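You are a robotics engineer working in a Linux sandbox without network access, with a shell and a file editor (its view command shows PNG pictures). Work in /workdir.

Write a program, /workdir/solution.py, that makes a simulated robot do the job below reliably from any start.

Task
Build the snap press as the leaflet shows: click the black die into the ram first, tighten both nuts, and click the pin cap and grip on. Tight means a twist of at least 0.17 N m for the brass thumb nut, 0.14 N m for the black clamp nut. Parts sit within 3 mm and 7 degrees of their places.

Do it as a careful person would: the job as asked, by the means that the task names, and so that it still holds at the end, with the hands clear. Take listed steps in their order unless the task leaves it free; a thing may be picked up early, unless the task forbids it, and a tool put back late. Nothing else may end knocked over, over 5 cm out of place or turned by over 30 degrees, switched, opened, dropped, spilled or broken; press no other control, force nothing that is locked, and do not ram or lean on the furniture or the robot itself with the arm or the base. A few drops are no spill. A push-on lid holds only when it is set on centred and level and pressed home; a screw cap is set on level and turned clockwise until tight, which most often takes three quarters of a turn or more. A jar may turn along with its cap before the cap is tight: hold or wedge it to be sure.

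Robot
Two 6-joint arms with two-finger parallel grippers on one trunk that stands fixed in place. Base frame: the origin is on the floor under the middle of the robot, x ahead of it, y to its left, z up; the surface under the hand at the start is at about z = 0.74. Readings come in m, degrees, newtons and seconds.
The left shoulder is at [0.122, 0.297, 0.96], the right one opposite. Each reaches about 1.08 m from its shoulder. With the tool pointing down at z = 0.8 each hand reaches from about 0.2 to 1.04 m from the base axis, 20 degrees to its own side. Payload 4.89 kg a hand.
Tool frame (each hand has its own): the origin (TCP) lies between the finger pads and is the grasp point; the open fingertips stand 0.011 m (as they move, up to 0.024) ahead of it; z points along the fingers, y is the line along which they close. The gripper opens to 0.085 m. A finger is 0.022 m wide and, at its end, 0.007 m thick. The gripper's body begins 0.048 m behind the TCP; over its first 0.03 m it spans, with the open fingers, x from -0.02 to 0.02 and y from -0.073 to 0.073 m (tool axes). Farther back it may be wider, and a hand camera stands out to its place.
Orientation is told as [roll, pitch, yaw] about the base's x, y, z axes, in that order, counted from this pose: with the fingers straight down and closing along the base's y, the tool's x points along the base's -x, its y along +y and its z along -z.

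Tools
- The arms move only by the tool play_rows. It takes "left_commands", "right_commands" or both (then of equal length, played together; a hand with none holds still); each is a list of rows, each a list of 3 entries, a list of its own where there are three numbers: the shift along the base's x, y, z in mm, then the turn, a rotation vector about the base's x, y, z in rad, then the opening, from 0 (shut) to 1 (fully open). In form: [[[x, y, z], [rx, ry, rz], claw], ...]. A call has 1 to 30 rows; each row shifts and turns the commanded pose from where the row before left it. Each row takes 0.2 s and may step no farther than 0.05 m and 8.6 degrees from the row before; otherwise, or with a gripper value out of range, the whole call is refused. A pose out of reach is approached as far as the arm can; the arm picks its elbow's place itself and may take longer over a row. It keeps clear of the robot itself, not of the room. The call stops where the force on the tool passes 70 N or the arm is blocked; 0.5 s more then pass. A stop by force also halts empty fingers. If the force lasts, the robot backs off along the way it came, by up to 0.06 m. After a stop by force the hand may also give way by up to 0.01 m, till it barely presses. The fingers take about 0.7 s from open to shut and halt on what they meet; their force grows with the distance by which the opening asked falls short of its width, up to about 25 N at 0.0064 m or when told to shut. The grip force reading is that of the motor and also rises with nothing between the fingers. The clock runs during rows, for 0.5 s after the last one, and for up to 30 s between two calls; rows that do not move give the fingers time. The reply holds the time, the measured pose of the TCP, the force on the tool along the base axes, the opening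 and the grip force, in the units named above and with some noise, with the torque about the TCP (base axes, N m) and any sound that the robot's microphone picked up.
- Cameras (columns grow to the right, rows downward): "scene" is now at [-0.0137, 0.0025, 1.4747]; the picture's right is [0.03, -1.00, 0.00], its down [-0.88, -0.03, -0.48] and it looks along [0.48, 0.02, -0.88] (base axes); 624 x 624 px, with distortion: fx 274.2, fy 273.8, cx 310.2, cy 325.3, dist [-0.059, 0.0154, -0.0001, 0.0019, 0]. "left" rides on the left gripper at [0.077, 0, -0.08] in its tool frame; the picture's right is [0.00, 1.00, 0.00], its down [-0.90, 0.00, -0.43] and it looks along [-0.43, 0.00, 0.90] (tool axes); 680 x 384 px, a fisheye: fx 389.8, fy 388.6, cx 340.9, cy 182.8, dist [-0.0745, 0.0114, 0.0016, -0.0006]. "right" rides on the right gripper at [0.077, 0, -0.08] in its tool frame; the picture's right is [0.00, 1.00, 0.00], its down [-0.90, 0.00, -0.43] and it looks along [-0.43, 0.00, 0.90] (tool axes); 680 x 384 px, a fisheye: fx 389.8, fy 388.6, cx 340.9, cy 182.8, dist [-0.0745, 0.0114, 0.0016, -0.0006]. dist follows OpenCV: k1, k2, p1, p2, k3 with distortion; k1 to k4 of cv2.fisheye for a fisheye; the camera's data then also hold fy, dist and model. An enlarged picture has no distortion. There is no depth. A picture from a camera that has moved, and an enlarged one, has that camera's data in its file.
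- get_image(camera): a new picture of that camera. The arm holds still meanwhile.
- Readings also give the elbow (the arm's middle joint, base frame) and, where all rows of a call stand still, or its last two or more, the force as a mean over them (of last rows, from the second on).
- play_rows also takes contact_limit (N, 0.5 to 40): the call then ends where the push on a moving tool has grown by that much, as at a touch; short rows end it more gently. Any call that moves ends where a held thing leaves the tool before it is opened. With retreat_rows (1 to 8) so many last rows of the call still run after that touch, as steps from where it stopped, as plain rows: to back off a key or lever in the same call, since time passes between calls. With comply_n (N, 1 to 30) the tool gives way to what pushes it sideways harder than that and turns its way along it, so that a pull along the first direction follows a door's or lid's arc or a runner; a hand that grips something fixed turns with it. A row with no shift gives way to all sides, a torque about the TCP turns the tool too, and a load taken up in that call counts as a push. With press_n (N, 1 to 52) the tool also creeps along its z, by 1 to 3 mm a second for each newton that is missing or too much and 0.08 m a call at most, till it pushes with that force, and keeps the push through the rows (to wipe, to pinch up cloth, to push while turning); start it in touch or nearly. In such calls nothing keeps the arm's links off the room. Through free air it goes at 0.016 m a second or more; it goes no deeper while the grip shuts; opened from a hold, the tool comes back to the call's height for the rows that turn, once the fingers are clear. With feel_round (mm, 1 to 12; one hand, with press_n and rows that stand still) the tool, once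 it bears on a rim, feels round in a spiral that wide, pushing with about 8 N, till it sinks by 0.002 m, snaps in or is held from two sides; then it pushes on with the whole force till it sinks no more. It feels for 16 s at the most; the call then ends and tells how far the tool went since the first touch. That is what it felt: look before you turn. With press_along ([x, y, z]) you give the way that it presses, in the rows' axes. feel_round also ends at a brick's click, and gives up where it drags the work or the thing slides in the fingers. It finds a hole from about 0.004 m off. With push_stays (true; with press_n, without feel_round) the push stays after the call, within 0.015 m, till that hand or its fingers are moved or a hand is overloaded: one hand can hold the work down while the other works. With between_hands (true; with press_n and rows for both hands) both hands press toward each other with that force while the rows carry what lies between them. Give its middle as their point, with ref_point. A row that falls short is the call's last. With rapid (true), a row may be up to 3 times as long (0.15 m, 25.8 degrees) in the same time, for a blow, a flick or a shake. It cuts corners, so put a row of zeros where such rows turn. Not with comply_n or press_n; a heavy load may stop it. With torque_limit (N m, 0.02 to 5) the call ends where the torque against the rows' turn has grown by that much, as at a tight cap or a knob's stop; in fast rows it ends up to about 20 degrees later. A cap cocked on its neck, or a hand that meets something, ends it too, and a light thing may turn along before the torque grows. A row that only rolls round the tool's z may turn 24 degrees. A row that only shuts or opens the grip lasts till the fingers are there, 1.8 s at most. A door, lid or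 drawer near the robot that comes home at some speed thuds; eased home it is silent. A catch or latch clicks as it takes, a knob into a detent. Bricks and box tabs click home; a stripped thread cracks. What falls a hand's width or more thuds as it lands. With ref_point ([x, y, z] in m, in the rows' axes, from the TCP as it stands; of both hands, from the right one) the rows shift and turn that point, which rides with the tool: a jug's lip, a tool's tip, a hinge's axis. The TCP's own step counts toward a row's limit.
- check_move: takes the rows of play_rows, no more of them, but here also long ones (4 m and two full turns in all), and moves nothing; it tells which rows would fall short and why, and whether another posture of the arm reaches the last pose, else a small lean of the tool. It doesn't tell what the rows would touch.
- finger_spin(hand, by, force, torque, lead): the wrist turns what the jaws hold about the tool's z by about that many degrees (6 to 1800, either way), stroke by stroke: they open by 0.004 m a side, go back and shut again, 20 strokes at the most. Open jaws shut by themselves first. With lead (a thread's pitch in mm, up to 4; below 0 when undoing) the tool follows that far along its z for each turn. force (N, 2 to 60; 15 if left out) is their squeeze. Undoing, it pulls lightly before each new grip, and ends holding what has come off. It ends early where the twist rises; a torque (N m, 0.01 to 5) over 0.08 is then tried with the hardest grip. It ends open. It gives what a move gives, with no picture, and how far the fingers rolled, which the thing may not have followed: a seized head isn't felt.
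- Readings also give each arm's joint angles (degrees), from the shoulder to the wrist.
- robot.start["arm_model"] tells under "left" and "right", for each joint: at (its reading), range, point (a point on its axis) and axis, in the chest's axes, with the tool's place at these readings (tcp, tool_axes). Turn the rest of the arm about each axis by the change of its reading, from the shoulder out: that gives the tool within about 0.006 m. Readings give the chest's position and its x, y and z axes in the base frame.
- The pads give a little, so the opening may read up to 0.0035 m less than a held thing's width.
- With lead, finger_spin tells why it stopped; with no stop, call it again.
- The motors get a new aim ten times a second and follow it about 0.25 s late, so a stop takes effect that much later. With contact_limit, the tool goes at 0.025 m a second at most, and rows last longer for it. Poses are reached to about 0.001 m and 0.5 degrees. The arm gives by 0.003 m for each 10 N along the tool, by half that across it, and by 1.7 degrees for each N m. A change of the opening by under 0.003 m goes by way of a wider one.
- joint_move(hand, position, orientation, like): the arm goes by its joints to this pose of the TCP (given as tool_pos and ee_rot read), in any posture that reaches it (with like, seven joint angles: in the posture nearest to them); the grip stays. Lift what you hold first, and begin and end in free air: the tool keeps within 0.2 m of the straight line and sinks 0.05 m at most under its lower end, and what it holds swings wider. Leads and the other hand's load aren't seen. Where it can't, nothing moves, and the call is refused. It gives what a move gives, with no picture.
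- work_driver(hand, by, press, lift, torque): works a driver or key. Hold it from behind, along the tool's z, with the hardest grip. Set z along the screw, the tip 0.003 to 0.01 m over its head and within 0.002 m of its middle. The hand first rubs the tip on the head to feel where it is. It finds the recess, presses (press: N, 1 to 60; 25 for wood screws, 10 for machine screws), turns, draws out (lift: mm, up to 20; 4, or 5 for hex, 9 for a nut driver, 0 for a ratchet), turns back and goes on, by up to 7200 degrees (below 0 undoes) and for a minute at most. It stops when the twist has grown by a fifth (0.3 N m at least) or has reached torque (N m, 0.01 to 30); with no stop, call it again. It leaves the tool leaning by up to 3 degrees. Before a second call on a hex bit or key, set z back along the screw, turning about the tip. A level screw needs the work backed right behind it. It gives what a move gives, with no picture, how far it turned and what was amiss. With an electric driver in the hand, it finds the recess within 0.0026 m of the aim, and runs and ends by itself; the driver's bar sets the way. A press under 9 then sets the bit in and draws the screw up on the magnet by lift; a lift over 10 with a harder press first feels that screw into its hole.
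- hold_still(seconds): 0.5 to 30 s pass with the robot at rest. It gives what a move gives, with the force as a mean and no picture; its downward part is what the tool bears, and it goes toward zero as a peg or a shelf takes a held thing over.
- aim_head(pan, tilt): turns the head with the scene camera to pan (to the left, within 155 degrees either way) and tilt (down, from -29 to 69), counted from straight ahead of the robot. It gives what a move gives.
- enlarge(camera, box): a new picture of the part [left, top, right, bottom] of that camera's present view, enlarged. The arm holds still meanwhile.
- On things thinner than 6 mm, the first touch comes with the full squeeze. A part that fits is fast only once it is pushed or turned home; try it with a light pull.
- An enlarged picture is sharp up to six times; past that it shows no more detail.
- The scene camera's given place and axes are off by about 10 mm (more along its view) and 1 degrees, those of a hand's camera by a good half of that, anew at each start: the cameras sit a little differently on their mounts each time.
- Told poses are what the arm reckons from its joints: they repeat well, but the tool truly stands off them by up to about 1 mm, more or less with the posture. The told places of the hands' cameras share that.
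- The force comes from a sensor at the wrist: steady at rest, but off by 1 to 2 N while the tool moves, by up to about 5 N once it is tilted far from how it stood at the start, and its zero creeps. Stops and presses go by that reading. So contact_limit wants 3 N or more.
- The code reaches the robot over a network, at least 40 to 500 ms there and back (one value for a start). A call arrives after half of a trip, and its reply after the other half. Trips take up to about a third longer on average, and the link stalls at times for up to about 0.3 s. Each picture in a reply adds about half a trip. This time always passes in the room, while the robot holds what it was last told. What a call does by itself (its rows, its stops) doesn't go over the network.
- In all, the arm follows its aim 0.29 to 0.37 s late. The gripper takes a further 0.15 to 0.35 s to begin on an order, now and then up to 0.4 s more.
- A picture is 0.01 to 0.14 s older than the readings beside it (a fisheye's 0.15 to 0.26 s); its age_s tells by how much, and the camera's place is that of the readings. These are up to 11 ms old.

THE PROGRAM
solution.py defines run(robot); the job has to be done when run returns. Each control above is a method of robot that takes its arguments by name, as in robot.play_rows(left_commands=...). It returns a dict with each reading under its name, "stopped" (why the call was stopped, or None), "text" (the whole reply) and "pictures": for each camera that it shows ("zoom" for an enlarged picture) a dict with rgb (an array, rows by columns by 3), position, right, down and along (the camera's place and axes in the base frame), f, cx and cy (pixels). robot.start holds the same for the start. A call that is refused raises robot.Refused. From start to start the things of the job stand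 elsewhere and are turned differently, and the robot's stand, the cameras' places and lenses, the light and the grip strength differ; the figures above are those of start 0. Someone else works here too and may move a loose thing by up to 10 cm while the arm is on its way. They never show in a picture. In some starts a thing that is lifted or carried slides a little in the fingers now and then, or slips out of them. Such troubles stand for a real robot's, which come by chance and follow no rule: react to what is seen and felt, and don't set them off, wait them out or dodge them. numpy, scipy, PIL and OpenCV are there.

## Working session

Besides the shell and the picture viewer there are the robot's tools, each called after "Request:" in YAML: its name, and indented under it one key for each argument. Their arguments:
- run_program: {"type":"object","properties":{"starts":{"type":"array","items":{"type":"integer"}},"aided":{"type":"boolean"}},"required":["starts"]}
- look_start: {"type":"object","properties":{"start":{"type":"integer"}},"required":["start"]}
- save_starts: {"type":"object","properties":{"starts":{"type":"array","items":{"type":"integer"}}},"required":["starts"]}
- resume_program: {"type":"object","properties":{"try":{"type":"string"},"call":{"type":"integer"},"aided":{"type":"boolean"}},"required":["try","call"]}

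Start 0 reads:
clock: 0.0
left_tool_pos: [0.5555, 0.5202, 1.0359]
left_ee_rot: [0.0, -0.1, 0.0]
left_ft_force: [0.0, 0.0, 0.0]
left_torque: [0.0, 0.0, 0.0]
left_opening: 0.0853
left_grip_force: 0.2
left_joint angles: [-26.8, 1.4, 0.0, 104.5, 105.9, 90.0, -26.8]
left_elbow: [0.072, 0.4178, 1.385]
right_tool_pos: [0.5584, -0.0477, 1.0924]
right_ee_rot: [0.1, -0.1, 0.0]
right_ft_force: [0.0, 0.0, 0.0]
right_torque: [0.0, 0.0, 0.0]
right_opening: 0.0853
right_grip_force: 0.1
right_joint angles: [24.3, 15.9, 0.0, 79.1, 95.1, 89.9, 24.3]
right_elbow: [0.1638, -0.3658, 1.3688]
chest position: [0.0002, 0.0, 0.9598]
chest axes: [[1.0, 0.0004, 0.0], [-0.0004, 1.0, 0.0], [0.0, 0.0, 1.0]]
head pan, tilt: [1.9, 61.4]
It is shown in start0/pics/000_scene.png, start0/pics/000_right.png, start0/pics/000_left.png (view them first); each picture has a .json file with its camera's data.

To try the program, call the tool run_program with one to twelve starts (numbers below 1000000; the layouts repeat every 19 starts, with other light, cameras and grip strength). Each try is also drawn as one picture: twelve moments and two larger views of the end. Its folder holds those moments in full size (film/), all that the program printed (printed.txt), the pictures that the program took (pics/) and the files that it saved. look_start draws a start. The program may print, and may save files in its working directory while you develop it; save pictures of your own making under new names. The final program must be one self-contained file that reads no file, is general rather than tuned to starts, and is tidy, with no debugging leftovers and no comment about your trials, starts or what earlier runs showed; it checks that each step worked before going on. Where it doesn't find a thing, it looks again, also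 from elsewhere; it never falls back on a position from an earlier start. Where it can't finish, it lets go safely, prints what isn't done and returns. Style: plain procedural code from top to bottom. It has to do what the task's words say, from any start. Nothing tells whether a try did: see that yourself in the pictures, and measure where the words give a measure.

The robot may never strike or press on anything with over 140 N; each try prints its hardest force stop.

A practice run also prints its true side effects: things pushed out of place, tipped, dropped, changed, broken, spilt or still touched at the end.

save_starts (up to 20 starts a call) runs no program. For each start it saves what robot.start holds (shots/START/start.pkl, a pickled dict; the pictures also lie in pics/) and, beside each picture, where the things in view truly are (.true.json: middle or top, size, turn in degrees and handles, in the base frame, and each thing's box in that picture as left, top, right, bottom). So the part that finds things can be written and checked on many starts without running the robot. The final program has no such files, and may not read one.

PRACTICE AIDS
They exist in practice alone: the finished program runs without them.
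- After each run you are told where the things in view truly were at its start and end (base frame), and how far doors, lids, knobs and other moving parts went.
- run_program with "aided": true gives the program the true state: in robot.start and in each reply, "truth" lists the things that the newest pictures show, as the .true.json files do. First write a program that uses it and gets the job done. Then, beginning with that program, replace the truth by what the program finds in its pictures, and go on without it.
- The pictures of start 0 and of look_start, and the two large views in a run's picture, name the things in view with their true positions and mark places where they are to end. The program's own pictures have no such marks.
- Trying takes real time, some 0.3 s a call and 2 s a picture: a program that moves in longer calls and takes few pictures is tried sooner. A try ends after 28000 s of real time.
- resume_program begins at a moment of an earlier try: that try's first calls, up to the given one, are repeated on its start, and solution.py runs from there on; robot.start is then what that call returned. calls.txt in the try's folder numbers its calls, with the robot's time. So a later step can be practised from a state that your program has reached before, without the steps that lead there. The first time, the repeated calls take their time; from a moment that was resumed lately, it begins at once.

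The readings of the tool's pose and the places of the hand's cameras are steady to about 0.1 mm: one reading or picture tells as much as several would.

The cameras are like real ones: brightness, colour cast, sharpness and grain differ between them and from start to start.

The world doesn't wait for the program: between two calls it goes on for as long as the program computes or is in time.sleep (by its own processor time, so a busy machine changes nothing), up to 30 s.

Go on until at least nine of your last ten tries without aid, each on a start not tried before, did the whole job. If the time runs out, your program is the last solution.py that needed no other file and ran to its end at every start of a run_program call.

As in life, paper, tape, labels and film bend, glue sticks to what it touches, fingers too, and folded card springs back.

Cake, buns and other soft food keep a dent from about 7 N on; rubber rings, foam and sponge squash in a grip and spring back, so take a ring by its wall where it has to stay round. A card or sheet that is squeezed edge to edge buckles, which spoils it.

```bash
cd /workdir; ls -laR . | head -50; for f in start0/pics/*.json; do echo $f; cat $f; echo; done; nproc; free -g; python3 -V
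```

```text
.:
total 16
drwxr-xr-x  4 agent agent 4096 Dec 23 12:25 .
drwxr-xr-x 22 root  root  4096 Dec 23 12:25 ..
drwxr-xr-x  2 agent agent 4096 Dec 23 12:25 pics
drwxr-xr-x  3 agent agent 4096 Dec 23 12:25 start0

./pics:
total 8
drwxr-xr-x 2 agent agent 4096 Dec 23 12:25 .
drwxr-xr-x 4 agent agent 4096 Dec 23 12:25 ..

./start0:
total 12
drwxr-xr-x 3 agent agent 4096 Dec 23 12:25 .
drwxr-xr-x 4 agent agent 4096 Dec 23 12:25 ..
drwxr-xr-x 2 agent agent 4096 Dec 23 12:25 pics

./start0/pics:
total 1244
drwxr-xr-x 2 agent agent   4096 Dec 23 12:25 .
drwxr-xr-x 3 agent agent   4096 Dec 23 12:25 ..
-rw-r--r-- 1 agent agent    269 Jan  1  1970 000_left.json
-rw-r--r-- 1 agent agent 383118 Jan  1  1970 000_left.png
-rw-r--r-- 1 agent agent    272 Jan  1  1970 000_right.json
-rw-r--r-- 1 agent agent 385402 Jan  1  1970 000_right.png
-rw-r--r-- 1 agent agent    276 Jan  1  1970 000_scene.json
-rw-r--r-- 1 agent agent 477439 Jan  1  1970 000_scene.png
start0/pics/000_left.json
{"position": [0.4782, 0.5195, 1.1165], "right": [-0.0011, 1.0, -0.0], "down": [0.9025, 0.001, 0.4306], "along": [0.4306, 0.0005, -0.9025], "f": 389.8, "cx": 340.9, "cy": 182.8, "fy": 388.6, "dist": [-0.0745, 0.0114, 0.0016, -0.0006], "model": "fisheye", "age_s": 0.234}
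start0/pics/000_right.json
{"position": [0.4821, -0.0484, 1.1724], "right": [0.0002, 1.0, 0.0012], "down": [0.9027, -0.0007, 0.4303], "along": [0.4302, 0.001, -0.9027], "f": 389.8, "cx": 340.9, "cy": 182.8, "fy": 388.6, "dist": [-0.0745, 0.0114, 0.0016, -0.0006], "model": "fisheye", "age_s": 0.191}
start0/pics/000_scene.json
{"position": [-0.0137, 0.0025, 1.4747], "right": [0.0343, -0.9994, 0.0], "down": [-0.8772, -0.0301, -0.4793], "along": [0.479, 0.0164, -0.8777], "f": 274.2, "cx": 310.2, "cy": 325.3, "fy": 273.8, "dist": [-0.059, 0.0154, -0.0001, 0.0019, 0], "model": "radial", "age_s": 0.018}
2
               total        used        free      shared  buff/cache   available
Mem:               3           0           3           0           0           3
Swap:              0           0           0
Python 3.13.15
```

View /workdir/start0/pics/000_scene.png

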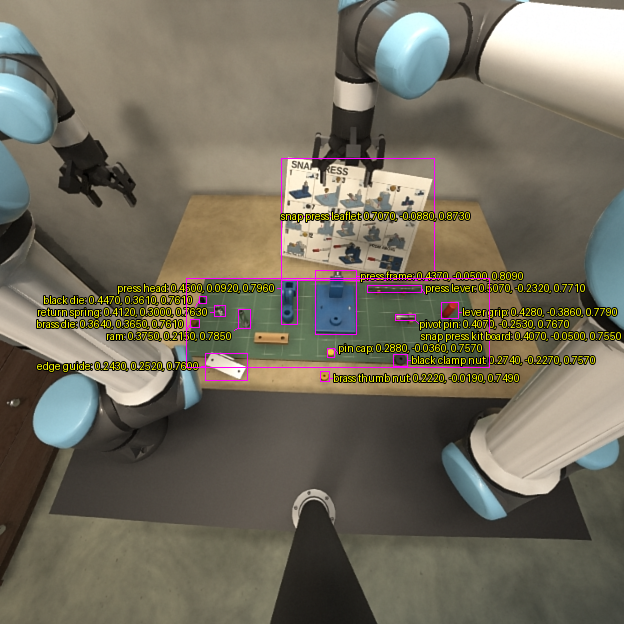

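View /workdir/start0/pics/000_right.png

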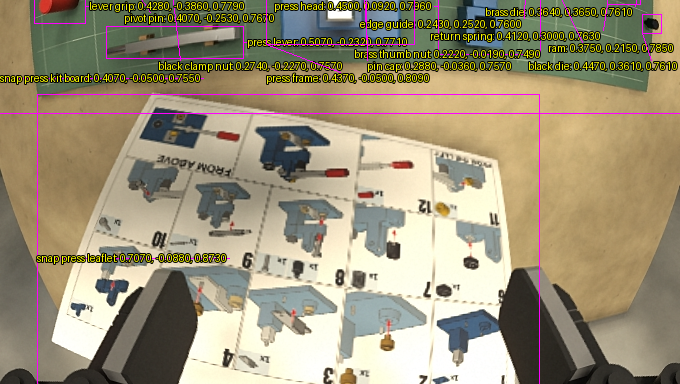

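View /workdir/start0/pics/000_left.png

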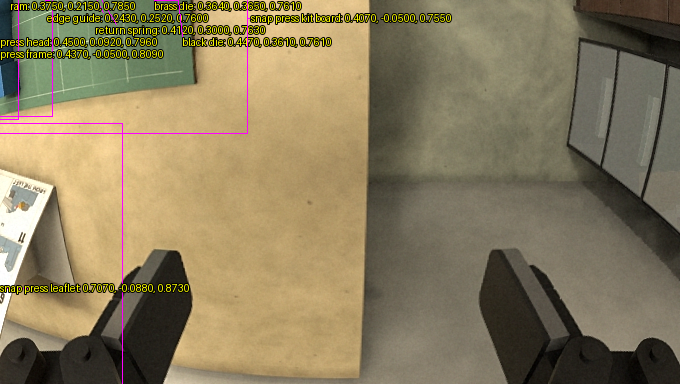

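Request:
save_starts:
  starts: [0,1,2,3,4,5,6,7,8,9,10,11,12,13,14,15,16,17,18]

```text
shots/0: start.pkl, pics/000_scene.true.json, pics/000_right.true.json, pics/000_left.true.json
shots/1: start.pkl, pics/000_scene.true.json, pics/000_right.true.json, pics/000_left.true.json
shots/2: start.pkl, pics/000_scene.true.json, pics/000_right.true.json, pics/000_left.true.json
shots/3: start.pkl, pics/000_scene.true.json, pics/000_right.true.json, pics/000_left.true.json
shots/4: start.pkl, pics/000_scene.true.json, pics/000_right.true.json, pics/000_left.true.json
shots/5: start.pkl, pics/000_scene.true.json, pics/000_right.true.json, pics/000_left.true.json
shots/6: start.pkl, pics/000_scene.true.json, pics/000_right.true.json, pics/000_left.true.json
shots/7: start.pkl, pics/000_scene.true.json, pics/000_right.true.json, pics/000_left.true.json
shots/8: start.pkl, pics/000_scene.true.json, pics/000_right.true.json, pics/000_left.true.json
shots/9: start.pkl, pics/000_scene.true.json, pics/000_right.true.json, pics/000_left.true.json
shots/10: start.pkl, pics/000_scene.true.json, pics/000_right.true.json, pics/000_left.true.json
shots/11: start.pkl, pics/000_scene.true.json, pics/000_right.true.json, pics/000_left.true.json
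shots/12: start.pkl, pics/000_scene.true.json, pics/000_right.true.json, pics/000_left.true.json
shots/13: start.pkl, pics/000_scene.true.json, pics/000_right.true.json, pics/000_left.true.json
shots/14: start.pkl, pics/000_scene.true.json, pics/000_right.true.json, pics/000_left.true.json
shots/15: start.pkl, pics/000_scene.true.json, pics/000_right.true.json, pics/000_left.true.json
shots/16: start.pkl, pics/000_scene.true.json, pics/000_right.true.json, pics/000_left.true.json
shots/17: start.pkl, pics/000_scene.true.json, pics/000_right.true.json, pics/000_left.true.json
shots/18: start.pkl, pics/000_scene.true.json, pics/000_right.true.json, pics/000_left.true.json
```

```bash
cd /workdir; cat > solution.py <<'EOF'
import numpy as np
from PIL import Image
def run(robot):
    print(robot.start.keys())
    print(robot.start.get('text'))
    print(robot.start.get('truth'))
    print(robot.start['arm_model'])
    for i,b in enumerate([[275,150,440,290],[280,150,360,230],[350,160,440,240],[275,200,365,290],[345,205,440,290],[180,270,290,380],[270,265,380,385],[360,270,490,380]]):
        r=robot.enlarge(camera='scene',box=b)
        z=r['pictures']['zoom']
        print({k:v for k,v in z.items() if k!='rgb'}, z['rgb'].shape)
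        Image.fromarray(z['rgb']).save(f'z{i}.png')
    print(r['text'])
EOF
```

```text
(no output)
```

Request:
run_program:
  starts: [0]
  aided: true

```text
start 0: the program ran to its end; ended at 4 s after 8 calls; force stops 0; side effects: none; picture: runs/002_start0/film.png
truly, at the start (base frame, m): brass die middle [0.364, 0.365, 0.761], turned -71.0 degrees; edge guide middle [0.243, 0.252, 0.76], turned 70.0 degrees; press head middle [0.45, 0.092, 0.796], turned -89.0 degrees; return spring middle [0.412, 0.3, 0.763], turned -34.0 degrees; ram middle [0.375, 0.215, 0.785], turned -57.0 degrees; press lever middle [0.507, -0.232, 0.771], turned 0.0 degrees; pivot pin middle [0.407, -0.253, 0.767], turned -102.0 degrees; brass thumb nut middle [0.222, -0.019, 0.749], turned -101.0 degrees; black clamp nut middle [0.274, -0.227, 0.757], turned 47.0 degrees; black die middle [0.447, 0.361, 0.761], turned -169.0 degrees; lever grip middle [0.428, -0.386, 0.779], turned 121.0 degrees; pin cap middle [0.288, -0.036, 0.757], turned 54.0 degrees; snap press leaflet middle [0.707, -0.088, 0.873], turned -102.0 degrees; press frame middle [0.437, -0.05, 0.809], turned -90.0 degrees; snap press kit board middle [0.407, -0.05, 0.755], turned -90.0 degrees
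truly, at the end (base frame, m): brass die middle [0.364, 0.365, 0.761], turned -71.0 degrees; edge guide middle [0.243, 0.252, 0.76], turned 70.0 degrees; press head middle [0.45, 0.092, 0.796], turned -89.0 degrees; return spring middle [0.412, 0.3, 0.763], turned -34.0 degrees; ram middle [0.375, 0.215, 0.785], turned -57.0 degrees; press lever middle [0.507, -0.232, 0.771], turned 0.0 degrees; pivot pin middle [0.407, -0.253, 0.767], turned -102.0 degrees; brass thumb nut middle [0.222, -0.019, 0.749], turned -101.0 degrees; black clamp nut middle [0.274, -0.227, 0.757], turned 47.0 degrees; black die middle [0.447, 0.361, 0.761], turned -169.0 degrees; lever grip middle [0.428, -0.386, 0.779], turned 121.0 degrees; pin cap middle [0.288, -0.036, 0.757], turned 54.0 degrees; snap press leaflet middle [0.707, -0.088, 0.873], turned -102.0 degrees; press frame middle [0.437, -0.05, 0.809], turned -90.0 degrees; snap press kit board middle [0.407, -0.05, 0.755], turned -90.0 degrees
0.5193, -0.2051, 0.3743], [0.4671, -0.0894, 0.3743], [0.5584, -0.0481, 0.2745]], 'axis': [[0.0, 0.0, 1.0], [-0.4112, 0.9116, 0.0], [0.0, 0.0, 0.0], [-0.4112, 0.9116, 0.0], [0.4112, -0.9116, 0.0], [-0.9116, -0.4111, -0.0014], [0.0009, 0.0016, -1.0]], 'slides': [False, False, False, False, False, False, False], 'tcp': [0.5585, -0.0479, 0.1324], 'tool_axes': [[-1.0, 0.0012, -0.0009], [0.0012, 1.0, 0.0016], [0.0009, 0.0016, -1.0]]}}
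{'position': array([-0.0137,  0.0024,  1.4747]), 'right': array([ 0.0339, -0.9994,  0.    ]), 'down': array([-0.8772, -0.0297, -0.4792]), 'along': array([ 0.479 ,  0.0163, -0.8777]), 'f': 1007.4, 'cx': 133.2, 'cy': 709.5, 'age_s': 0.025} (624, 624, 3)
{'position': array([-0.0137,  0.0025,  1.4747]), 'right': array([ 0.0339, -0.9994,  0.    ]), 'down': array([-0.8772, -0.0298, -0.4793]), 'along': array([ 0.479 ,  0.0163, -0.8777]), 'f': 2044.7, 'cx': 239.0, 'cy': 1340.1, 'age_s': 0.023} (624, 624, 3)
{'position': array([-0.0137,  0.0025,  1.4747]), 'right': array([ 0.0339, -0.9994,  0.    ]), 'down': array([-0.8772, -0.0298, -0.4793]), 'along': array([ 0.479 ,  0.0163, -0.8777]), 'f': 1834.2, 'cx': -267.8, 'cy': 1169.1, 'age_s': 0.015} (624, 624, 3)
{'position': array([-0.0137,  0.0025,  1.4747]), 'right': array([ 0.0339, -0.9994,  0.    ]), 'down': array([-0.8772, -0.0298, -0.4793]), 'along': array([ 0.479 ,  0.0163, -0.8777]), 'f': 1864.4, 'cx': 245.1, 'cy': 864.6, 'age_s': 0.016} (624, 624, 3)
{'position': array([-0.0137,  0.0025,  1.4747]), 'right': array([ 0.0339, -0.9994,  0.    ]), 'down': array([-0.8772, -0.0298, -0.4793]), 'along': array([ 0.479 ,  0.0163, -0.8777]), 'f': 1755.6, 'cx': -223.3, 'cy': 818.9, 'age_s': 0.038} (624, 624, 3)
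{'position': array([-0.0137,  0.0025,  1.4747]), 'right': array([ 0.0339, -0.9994,  0.    ]), 'down': array([-0.8772, -0.0298, -0.4793]), 'along': array([ 0.479 ,  0.0163, -0.8777]), 'f': 1522.2, 'cx': 736.0, 'cy': 313.4, 'age_s': 0.016} (624, 624, 3)
{'position': array([-0.0137,  0.0025,  1.4747]), 'right': array([ 0.0339, -0.9994,  0.    ]), 'down': array([-0.8772, -0.0298, -0.4793]), 'along': array([ 0.479 ,  0.0163, -0.8777]), 'f': 1415.8, 'cx': 235.3, 'cy': 313.5, 'age_s': 0.035} (624, 624, 3)
{'position': array([-0.0137,  0.0025,  1.4747]), 'right': array([ 0.0339, -0.9994,  0.    ]), 'down': array([-0.8772, -0.0298, -0.4793]), 'along': array([ 0.479 ,  0.0163, -0.8777]), 'f': 1277.6, 'cx': -232.1, 'cy': 313.3, 'age_s': 0.043} (624, 624, 3)
4.66 times; it has an f, cx and cy of its own
```

```bash
cd /workdir; ls runs/002_start0 runs/002_start0/*/; head -c 7000 runs/002_start0/printed.txt; cat shots/0/pics/000_scene.true.json
```

```text
runs/002_start0:
calls.txt
film
film.png
pics
printed.txt
solution.py
z0.png
z1.png
z2.png
z3.png
z4.png
z5.png
z6.png
z7.png

runs/002_start0/film/:
00_0s.png
01_0s.png
02_0s.png
03_0s.png
04_0s.png
05_0s.png
06_4s.png
07_4s.png
08_4s.png
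09_4s.png
10_4s.png
11_4s.png

runs/002_start0/pics/:
000_left.json
000_left.png
000_right.json
000_right.png
000_scene.json
000_scene.png
001_zoom.json
001_zoom.png
002_zoom.json
002_zoom.png
003_zoom.json
003_zoom.png
004_zoom.json
004_zoom.png
005_zoom.json
005_zoom.png
006_zoom.json
006_zoom.png
007_zoom.json
007_zoom.png
008_zoom.json
008_zoom.png
dict_keys(['stopped', 'text', 'clock', 'left_tool_pos', 'left_ee_rot', 'left_ft_force', 'left_torque', 'left_opening', 'left_grip_force', 'left_joint angles', 'left_elbow', 'right_tool_pos', 'right_ee_rot', 'right_ft_force', 'right_torque', 'right_opening', 'right_grip_force', 'right_joint angles', 'right_elbow', 'chest position', 'chest axes', 'head pan, tilt', 'truth', 'pictures', 'arm_model'])
clock: 0.0
left_tool_pos: [0.5555, 0.5202, 1.0359]
left_ee_rot: [0.0, -0.1, 0.0]
left_ft_force: [0.0, 0.0, 0.0]
left_torque: [0.0, 0.0, 0.0]
left_opening: 0.0853
left_grip_force: 0.2
left_joint angles: [-26.8, 1.4, 0.0, 104.5, 105.9, 90.0, -26.8]
left_elbow: [0.072, 0.4178, 1.385]
right_tool_pos: [0.5584, -0.0477, 1.0924]
right_ee_rot: [0.1, -0.1, 0.0]
right_ft_force: [0.0, 0.0, 0.0]
right_torque: [0.0, 0.0, 0.0]
right_opening: 0.0853
right_grip_force: 0.1
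right_joint angles: [24.3, 15.9, 0.0, 79.1, 95.1, 89.9, 24.3]
right_elbow: [0.1638, -0.3658, 1.3688]
chest position: [0.0002, 0.0, 0.9598]
chest axes: [[1.0, 0.0004, 0.0], [-0.0004, 1.0, 0.0], [0.0, 0.0, 1.0]]
head pan, tilt: [1.9, 61.4]
[{'name': 'brass die', 'centre': [0.364, 0.365, 0.761], 'size': [0.022, 0.022, 0.024], 'yaw': -71.0, 'tilt': 0, 'foot_top_z': [0.749, 0.773]}, {'name': 'edge guide', 'centre': [0.243, 0.252, 0.76], 'size': [0.11, 0.043, 0.028], 'yaw': 70.0, 'tilt': 8, 'foot_top_z': [0.74, 0.779]}, {'name': 'press head', 'centre': [0.45, 0.092, 0.796], 'size': [0.04, 0.138, 0.094], 'yaw': -89.0, 'tilt': 0, 'foot_top_z': [0.749, 0.843]}, {'name': 'return spring', 'centre': [0.412, 0.3, 0.763], 'size': [0.024, 0.023, 0.028], 'yaw': -34.0, 'tilt': 0, 'foot_top_z': [0.749, 0.777]}, {'name': 'ram', 'centre': [0.375, 0.215, 0.785], 'size': [0.026, 0.026, 0.072], 'yaw': -57.0, 'tilt': 0, 'foot_top_z': [0.749, 0.821]}, {'name': 'press lever', 'centre': [0.507, -0.232, 0.771], 'size': [0.012, 0.016, 0.166], 'yaw': 0.0, 'tilt': 90, 'foot_top_z': [0.763, 0.779]}, {'name': 'pivot pin', 'centre': [0.407, -0.253, 0.767], 'size': [0.02, 0.02, 0.054], 'yaw': -102.0, 'tilt': 90, 'foot_top_z': [0.757, 0.777]}, {'name': 'brass thumb nut', 'centre': [0.222, -0.019, 0.749], 'size': [0.024, 0.024, 0.017], 'yaw': -101.0, 'tilt': 0, 'foot_top_z': [0.74, 0.757]}, {'name': 'black clamp nut', 'centre': [0.274, -0.227, 0.757], 'size': [0.032, 0.032, 0.017], 'yaw': 47.0, 'tilt': 0, 'foot_top_z': [0.749, 0.766]}, {'name': 'black die', 'centre': [0.447, 0.361, 0.761], 'size': [0.015, 0.015, 0.025], 'yaw': -169.0, 'tilt': 0, 'foot_top_z': [0.749, 0.774]}, {'name': 'lever grip', 'centre': [0.428, -0.386, 0.779], 'size': [0.024, 0.024, 0.06], 'yaw': 121.0, 'tilt': 0, 'foot_top_z': [0.749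, 0.809]}, {'name': 'pin cap', 'centre': [0.288, -0.036, 0.757], 'size': [0.02, 0.02, 0.017], 'yaw': 54.0, 'tilt': 0, 'foot_top_z': [0.749, 0.766]}, {'name': 'snap press leaflet', 'centre': [0.707, -0.088, 0.873], 'size': [0.42, 0.193, 0.265], 'yaw': -102.0, 'tilt': 0, 'foot_top_z': [0.74, 1.005]}, {'name': 'press frame', 'centre': [0.437, -0.05, 0.809], 'size': [0.12, 0.17, 0.121], 'yaw': -90.0, 'tilt': 0, 'foot_top_z': [0.749, 0.87]}, {'name': 'snap press kit board', 'centre': [0.407, -0.05, 0.755], 'size': [0.86, 0.28, 0.03], 'yaw': -90.0, 'tilt': 0, 'foot_top_z': [0.74, 0.77]}]
{'left': {'at': [-26.78, 1.37, 0.0, 104.47, 105.93, 89.99, -26.77], 'range': [[-170.0, 170.0], [-95.0, 112.0], [0.0, 0.0], [2.0, 164.0], [-66.0, 273.0], [-170.0, 170.0], [-175.0, 175.0]], 'point': [[0.06, 0.42, 0.0], [0.1222, 0.2968, 0.0], [0.1222, 0.2968, 0.0], [0.0722, 0.4183, 0.4249], [0.4089, 0.5882, 0.3179], [0.4661, 0.4749, 0.3179], [0.5556, 0.52, 0.218]], 'axis': [[0.0, 0.0, -1.0], [-0.4505, 0.8928, 0.0], [0.0, 0.0, 0.0], [-0.4505, 0.8928, 0.0], [0.4505, -0.8928, 0.0], [0.8928, 0.4505, 0.0015], [-0.0013, -0.0006, 1.0]], 'slides': [False, False, False, False, False, False, False], 'tcp': [0.5557, 0.52, 0.076], 'tool_axes': [[-1.0, -0.0002, -0.0013], [-0.0002, 1.0, 0.0006], [0.0013, 0.0006, -1.0]]}, 'right': {'at': [24.28, 15.92, 0.0, 79.11, 95.11, 89.94, 24.34], 'range': [[-170.0, 170.0], [-95.0, 112.0], [0.0, 0.0], [2.0, 164.0], [-66.0, 273.0], [-170.0, 170.0], [-175.0, 175.0]], 'point': [[0.06, -0.42, 0.0], [0.0033, -0.2942, 0.0], [0.0033, -0.2942, 0.0], [0.1634, -0.3657, 0.4087], [0.5193, -0.2051, 0.3743], [0.4671, -0.0894, 0.3743], [0.5584, -0.0481, 0.2745]], 'axis': [[0.0, 0.0, 1.0], [-0.4112, 0.9116, 0.0], [0.0, 0.0, 0.0], [-0.4112, 0.9116, 0.0], [0.4112, -0.9116, 0.0], [-0.9116, -0.4111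, -0.0014], [0.0009, 0.0016, -1.0]], 'slides': [False, False, False, False, False, False, False], 'tcp': [0.5585, -0.0479, 0.1324], 'tool_axes': [[-1.0, 0.0012, -0.0009], [0.0012, 1.0, 0.0016], [0.0009, 0.0016, -1.0]]}}
{'position': array([-0.0137,  0.0024,  1.4747]), 'right': array([ 0.0339, -0.9994,  0.    ]), 'down': array([-0.8772, -0.0297, -0.4792]), 'along': array([ 0.479 ,  0.0163, -0.8777]), 'f': 1007.4, 'cx': 133.2, 'cy': 709.5, 'age_s': 0.025} (624, 624, 3)
{'position': array([-0.0137,  0.0025,  1.4747]), 'right': array([ 0.0339, -0.9994,  0.    ]), 'down': array([-0.8772, -0.0298, -0.4793]), 'along': array([ 0.479 ,  0.0163, -0.8777]), 'f': 2044.7, 'cx': 239.0, 'cy': 1340.1, 'age_s': 0.023} (624, 624, 3)
{'position': array([-0.0137,  0.0025,  1.4747]), 'right': array([ 0.0339, -0.9994,  0.    ]), 'down': array([-0.8772, -0.0298, -0.4793]), 'along': array([ 0.479 ,  0.0163, -0.8777]), 'f': 1834.2, 'cx': -267.8, 'cy': 1169.1, 'age_s': 0.015} (624, 624, 3)
{'position': array([-0.0137,  0.0025,  1.4747]), 'right': array([ 0.0339, -0.9994,  0.    ]), 'down': array([-0.8772, -0.0298, -0.4793]), 'along': array([ 0.479 ,  0.0163, -0.8777]), 'f': 1864.4, 'cx': 245.1, 'cy': 864.6, 'age_s': 0.016} (624, 624, 3)
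{'position': array([-0.0137,  0.0025,  1.4747]), 'right': array([ 0.0339, -0.9994,  0.    ]), 'down': array([-0.8772, -0.0298, -0.4793]), 'along': array([ 0.479 ,  0.0163, -0.8777]), 'f': 1755.6, 'cx': -223.3, 'cy': 818.9, 'age_s': 0.038} (624, 624, 3)
{'position': array([-0.0137,  0.0025,  1.4747]), 'right': array([ 0.0339, -0.9994,  0.    ]), 'down': array([-0.8772, -0.0298, -0.4793]), 'along': array([ 0.479 ,  0.0163, -0.8777]), 'f': 1522.2, 'cx': 736.0, 'cy': 313.4, 'age_s': 0.016} (624, 624, 3)
{'position': array([-0.0137,  0.0025,  1.4747]), 'right': array([ 0.0339, -0.9994,  0.    ]), 'down': array([-0.8772, -0.0298, -0.4793]), 'along': array([ 0.479 ,  0.0163, -0.8777]), 'f': 1415.8, 'cx': 235.3, 'cy': 313.5, 'age_s': 0.035} (624, 624, 3)
{'position': array([-0.0137,  0.0025,  1.4747]), 'right': array([ 0.0339, -0.9994,  0.    ]), 'down': array([-0.8772, -0.0298, -0.4793]), 'along': array([ 0.479 ,  0.0163, -0.8777]), 'f': 1277.6, 'cx': -232.1, 'cy': 313.3, 'age_s': 0.043} (624, 624, 3)
4.66 times; it has an f, cx and cy of its own
{"time_s": 0.0, "things": [{"name": "brass die", "centre": [0.364, 0.365, 0.761], "size": [0.022, 0.022, 0.024], "yaw": -71.0, "tilt": 0, "foot_top_z": [0.749, 0.773], "box": [190, 319, 199, 327]}, {"name": "edge guide", "centre": [0.243, 0.252, 0.76], "size": [0.11, 0.043, 0.028], "yaw": 70.0, "tilt": 8, "foot_top_z": [0.74, 0.779], "box": [205, 353, 247, 380]}, {"name": "press head", "centre": [0.45, 0.092, 0.796], "size": [0.04, 0.138, 0.094], "yaw": -89.0, "tilt": 0, "foot_top_z": [0.749, 0.843], "box": [281, 280, 297, 324]}, {"name": "return spring", "centre": [0.412, 0.3, 0.763], "size": [0.024, 0.023, 0.028], "yaw": -34.0, "tilt": 0, "foot_top_z": [0.749, 0.777], "box": [214, 305, 225, 316]}, {"name": "ram", "centre": [0.375, 0.215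, 0.785], "size": [0.026, 0.026, 0.072], "yaw": -57.0, "tilt": 0, "foot_top_z": [0.749, 0.821], "box": [238, 309, 250, 328]}, {"name": "press lever", "centre": [0.507, -0.232, 0.771], "size": [0.012, 0.016, 0.166], "yaw": 0.0, "tilt": 90, "foot_top_z": [0.763, 0.779], "box": [367, 285, 421, 292]}, {"name": "pivot pin", "centre": [0.407, -0.253, 0.767], "size": [0.02, 0.02, 0.054], "yaw": -102.0, "tilt": 90, "foot_top_z": [0.757, 0.777], "box": [395, 314, 415, 320]}, {"name": "brass thumb nut", "centre": [0.222, -0.019, 0.749], "size": [0.024, 0.024, 0.017], "yaw": -101.0, "tilt": 0, "foot_top_z": [0.74, 0.757], "box": [320, 371, 329, 381]}, {"name": "black clamp nut", "centre": [0.274, -0.227, 0.757], "size": [0.032, 0.032, 0.017], "yaw": 47.0, "tilt": 0, "foot_top_z": [0.749, 0.766], "box": [393, 354, 407, 366]}, {"name": "black die", "centre": [0.447, 0.361, 0.761], "size": [0.015, 0.015, 0.025], "yaw": -169.0, "tilt": 0, "foot_top_z": [0.749, 0.774], "box": [199, 296, 206, 303]}, {"name": "lever grip", "centre": [0.428, -0.386, 0.779], "size": [0.024, 0.024, 0.06], "yaw": 121.0, "tilt": 0, "foot_top_z": [0.749, 0.809], "box": [441, 302, 458, 318]}, {"name": "pin cap", "centre": [0.288, -0.036, 0.757], "size": [0.02, 0.02, 0.017], "yaw": 54.0, "tilt": 0, "foot_top_z": [0.749, 0.766], "box": [327, 348, 334, 357]}, {"name": "snap press leaflet", "centre": [0.707, -0.088, 0.873], "size": [0.42, 0.193, 0.265], "yaw": -102.0, "tilt": 0, "foot_top_z": [0.74, 1.005], "box": [281, 158, 434, 280]}, {"name": "press frame", "centre": [0.437, -0.05, 0.809], "size": [0.12, 0.17, 0.121], "yaw": -90.0, "tilt": 0, "foot_top_z": [0.749, 0.87], "box": [315, 270, 356, 334]}, {"name": "snap press kit board", "centre": [0.407, -0.05, 0.755], "size": [0.86, 0.28, 0.03], "yaw": -90.0, "tilt":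 0, "foot_top_z": [0.74, 0.77], "box": [186, 278, 489, 367]}]}
```

View /workdir/runs/002_start0/z0.png

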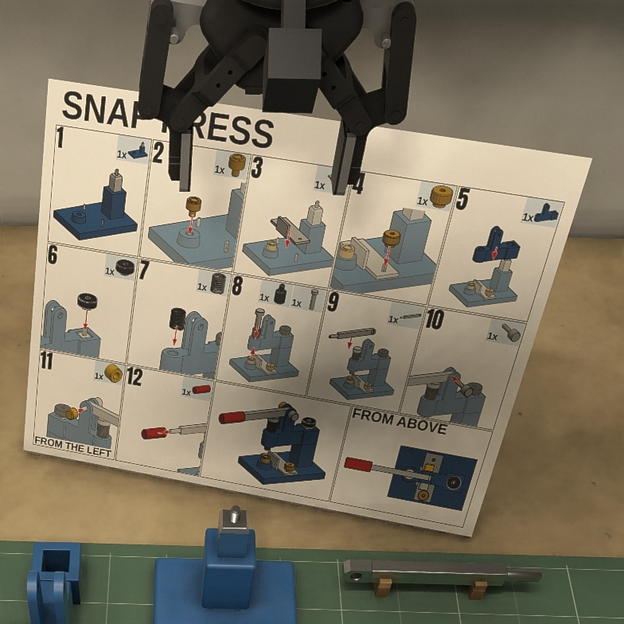

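```bash
cd /workdir; python3 -c "
from PIL import Image
ims=[Image.open(f'runs/002_start0/z{i}.png') for i in (5,6,7)]
W=Image.new('RGB',(624*3,624))
for i,m in enumerate(ims): W.paste(m,(624*i,0))
W.save('pics/a.png')
ims=[Image.open(f'shots/{i}/pics/000_scene.png').crop((150,130,500,420)) for i in range(1,13)]
W=Image.new('RGB',(350*4,290*3))
for i,m in enumerate(ims): W.paste(m,(350*(i%4),290*(i//4)))
W.save('pics/b.png')
"; ls shots/1/pics
```

```text
000_left.json
000_left.png
000_left.true.json
000_right.json
000_right.png
000_right.true.json
000_scene.json
000_scene.png
000_scene.true.json
```

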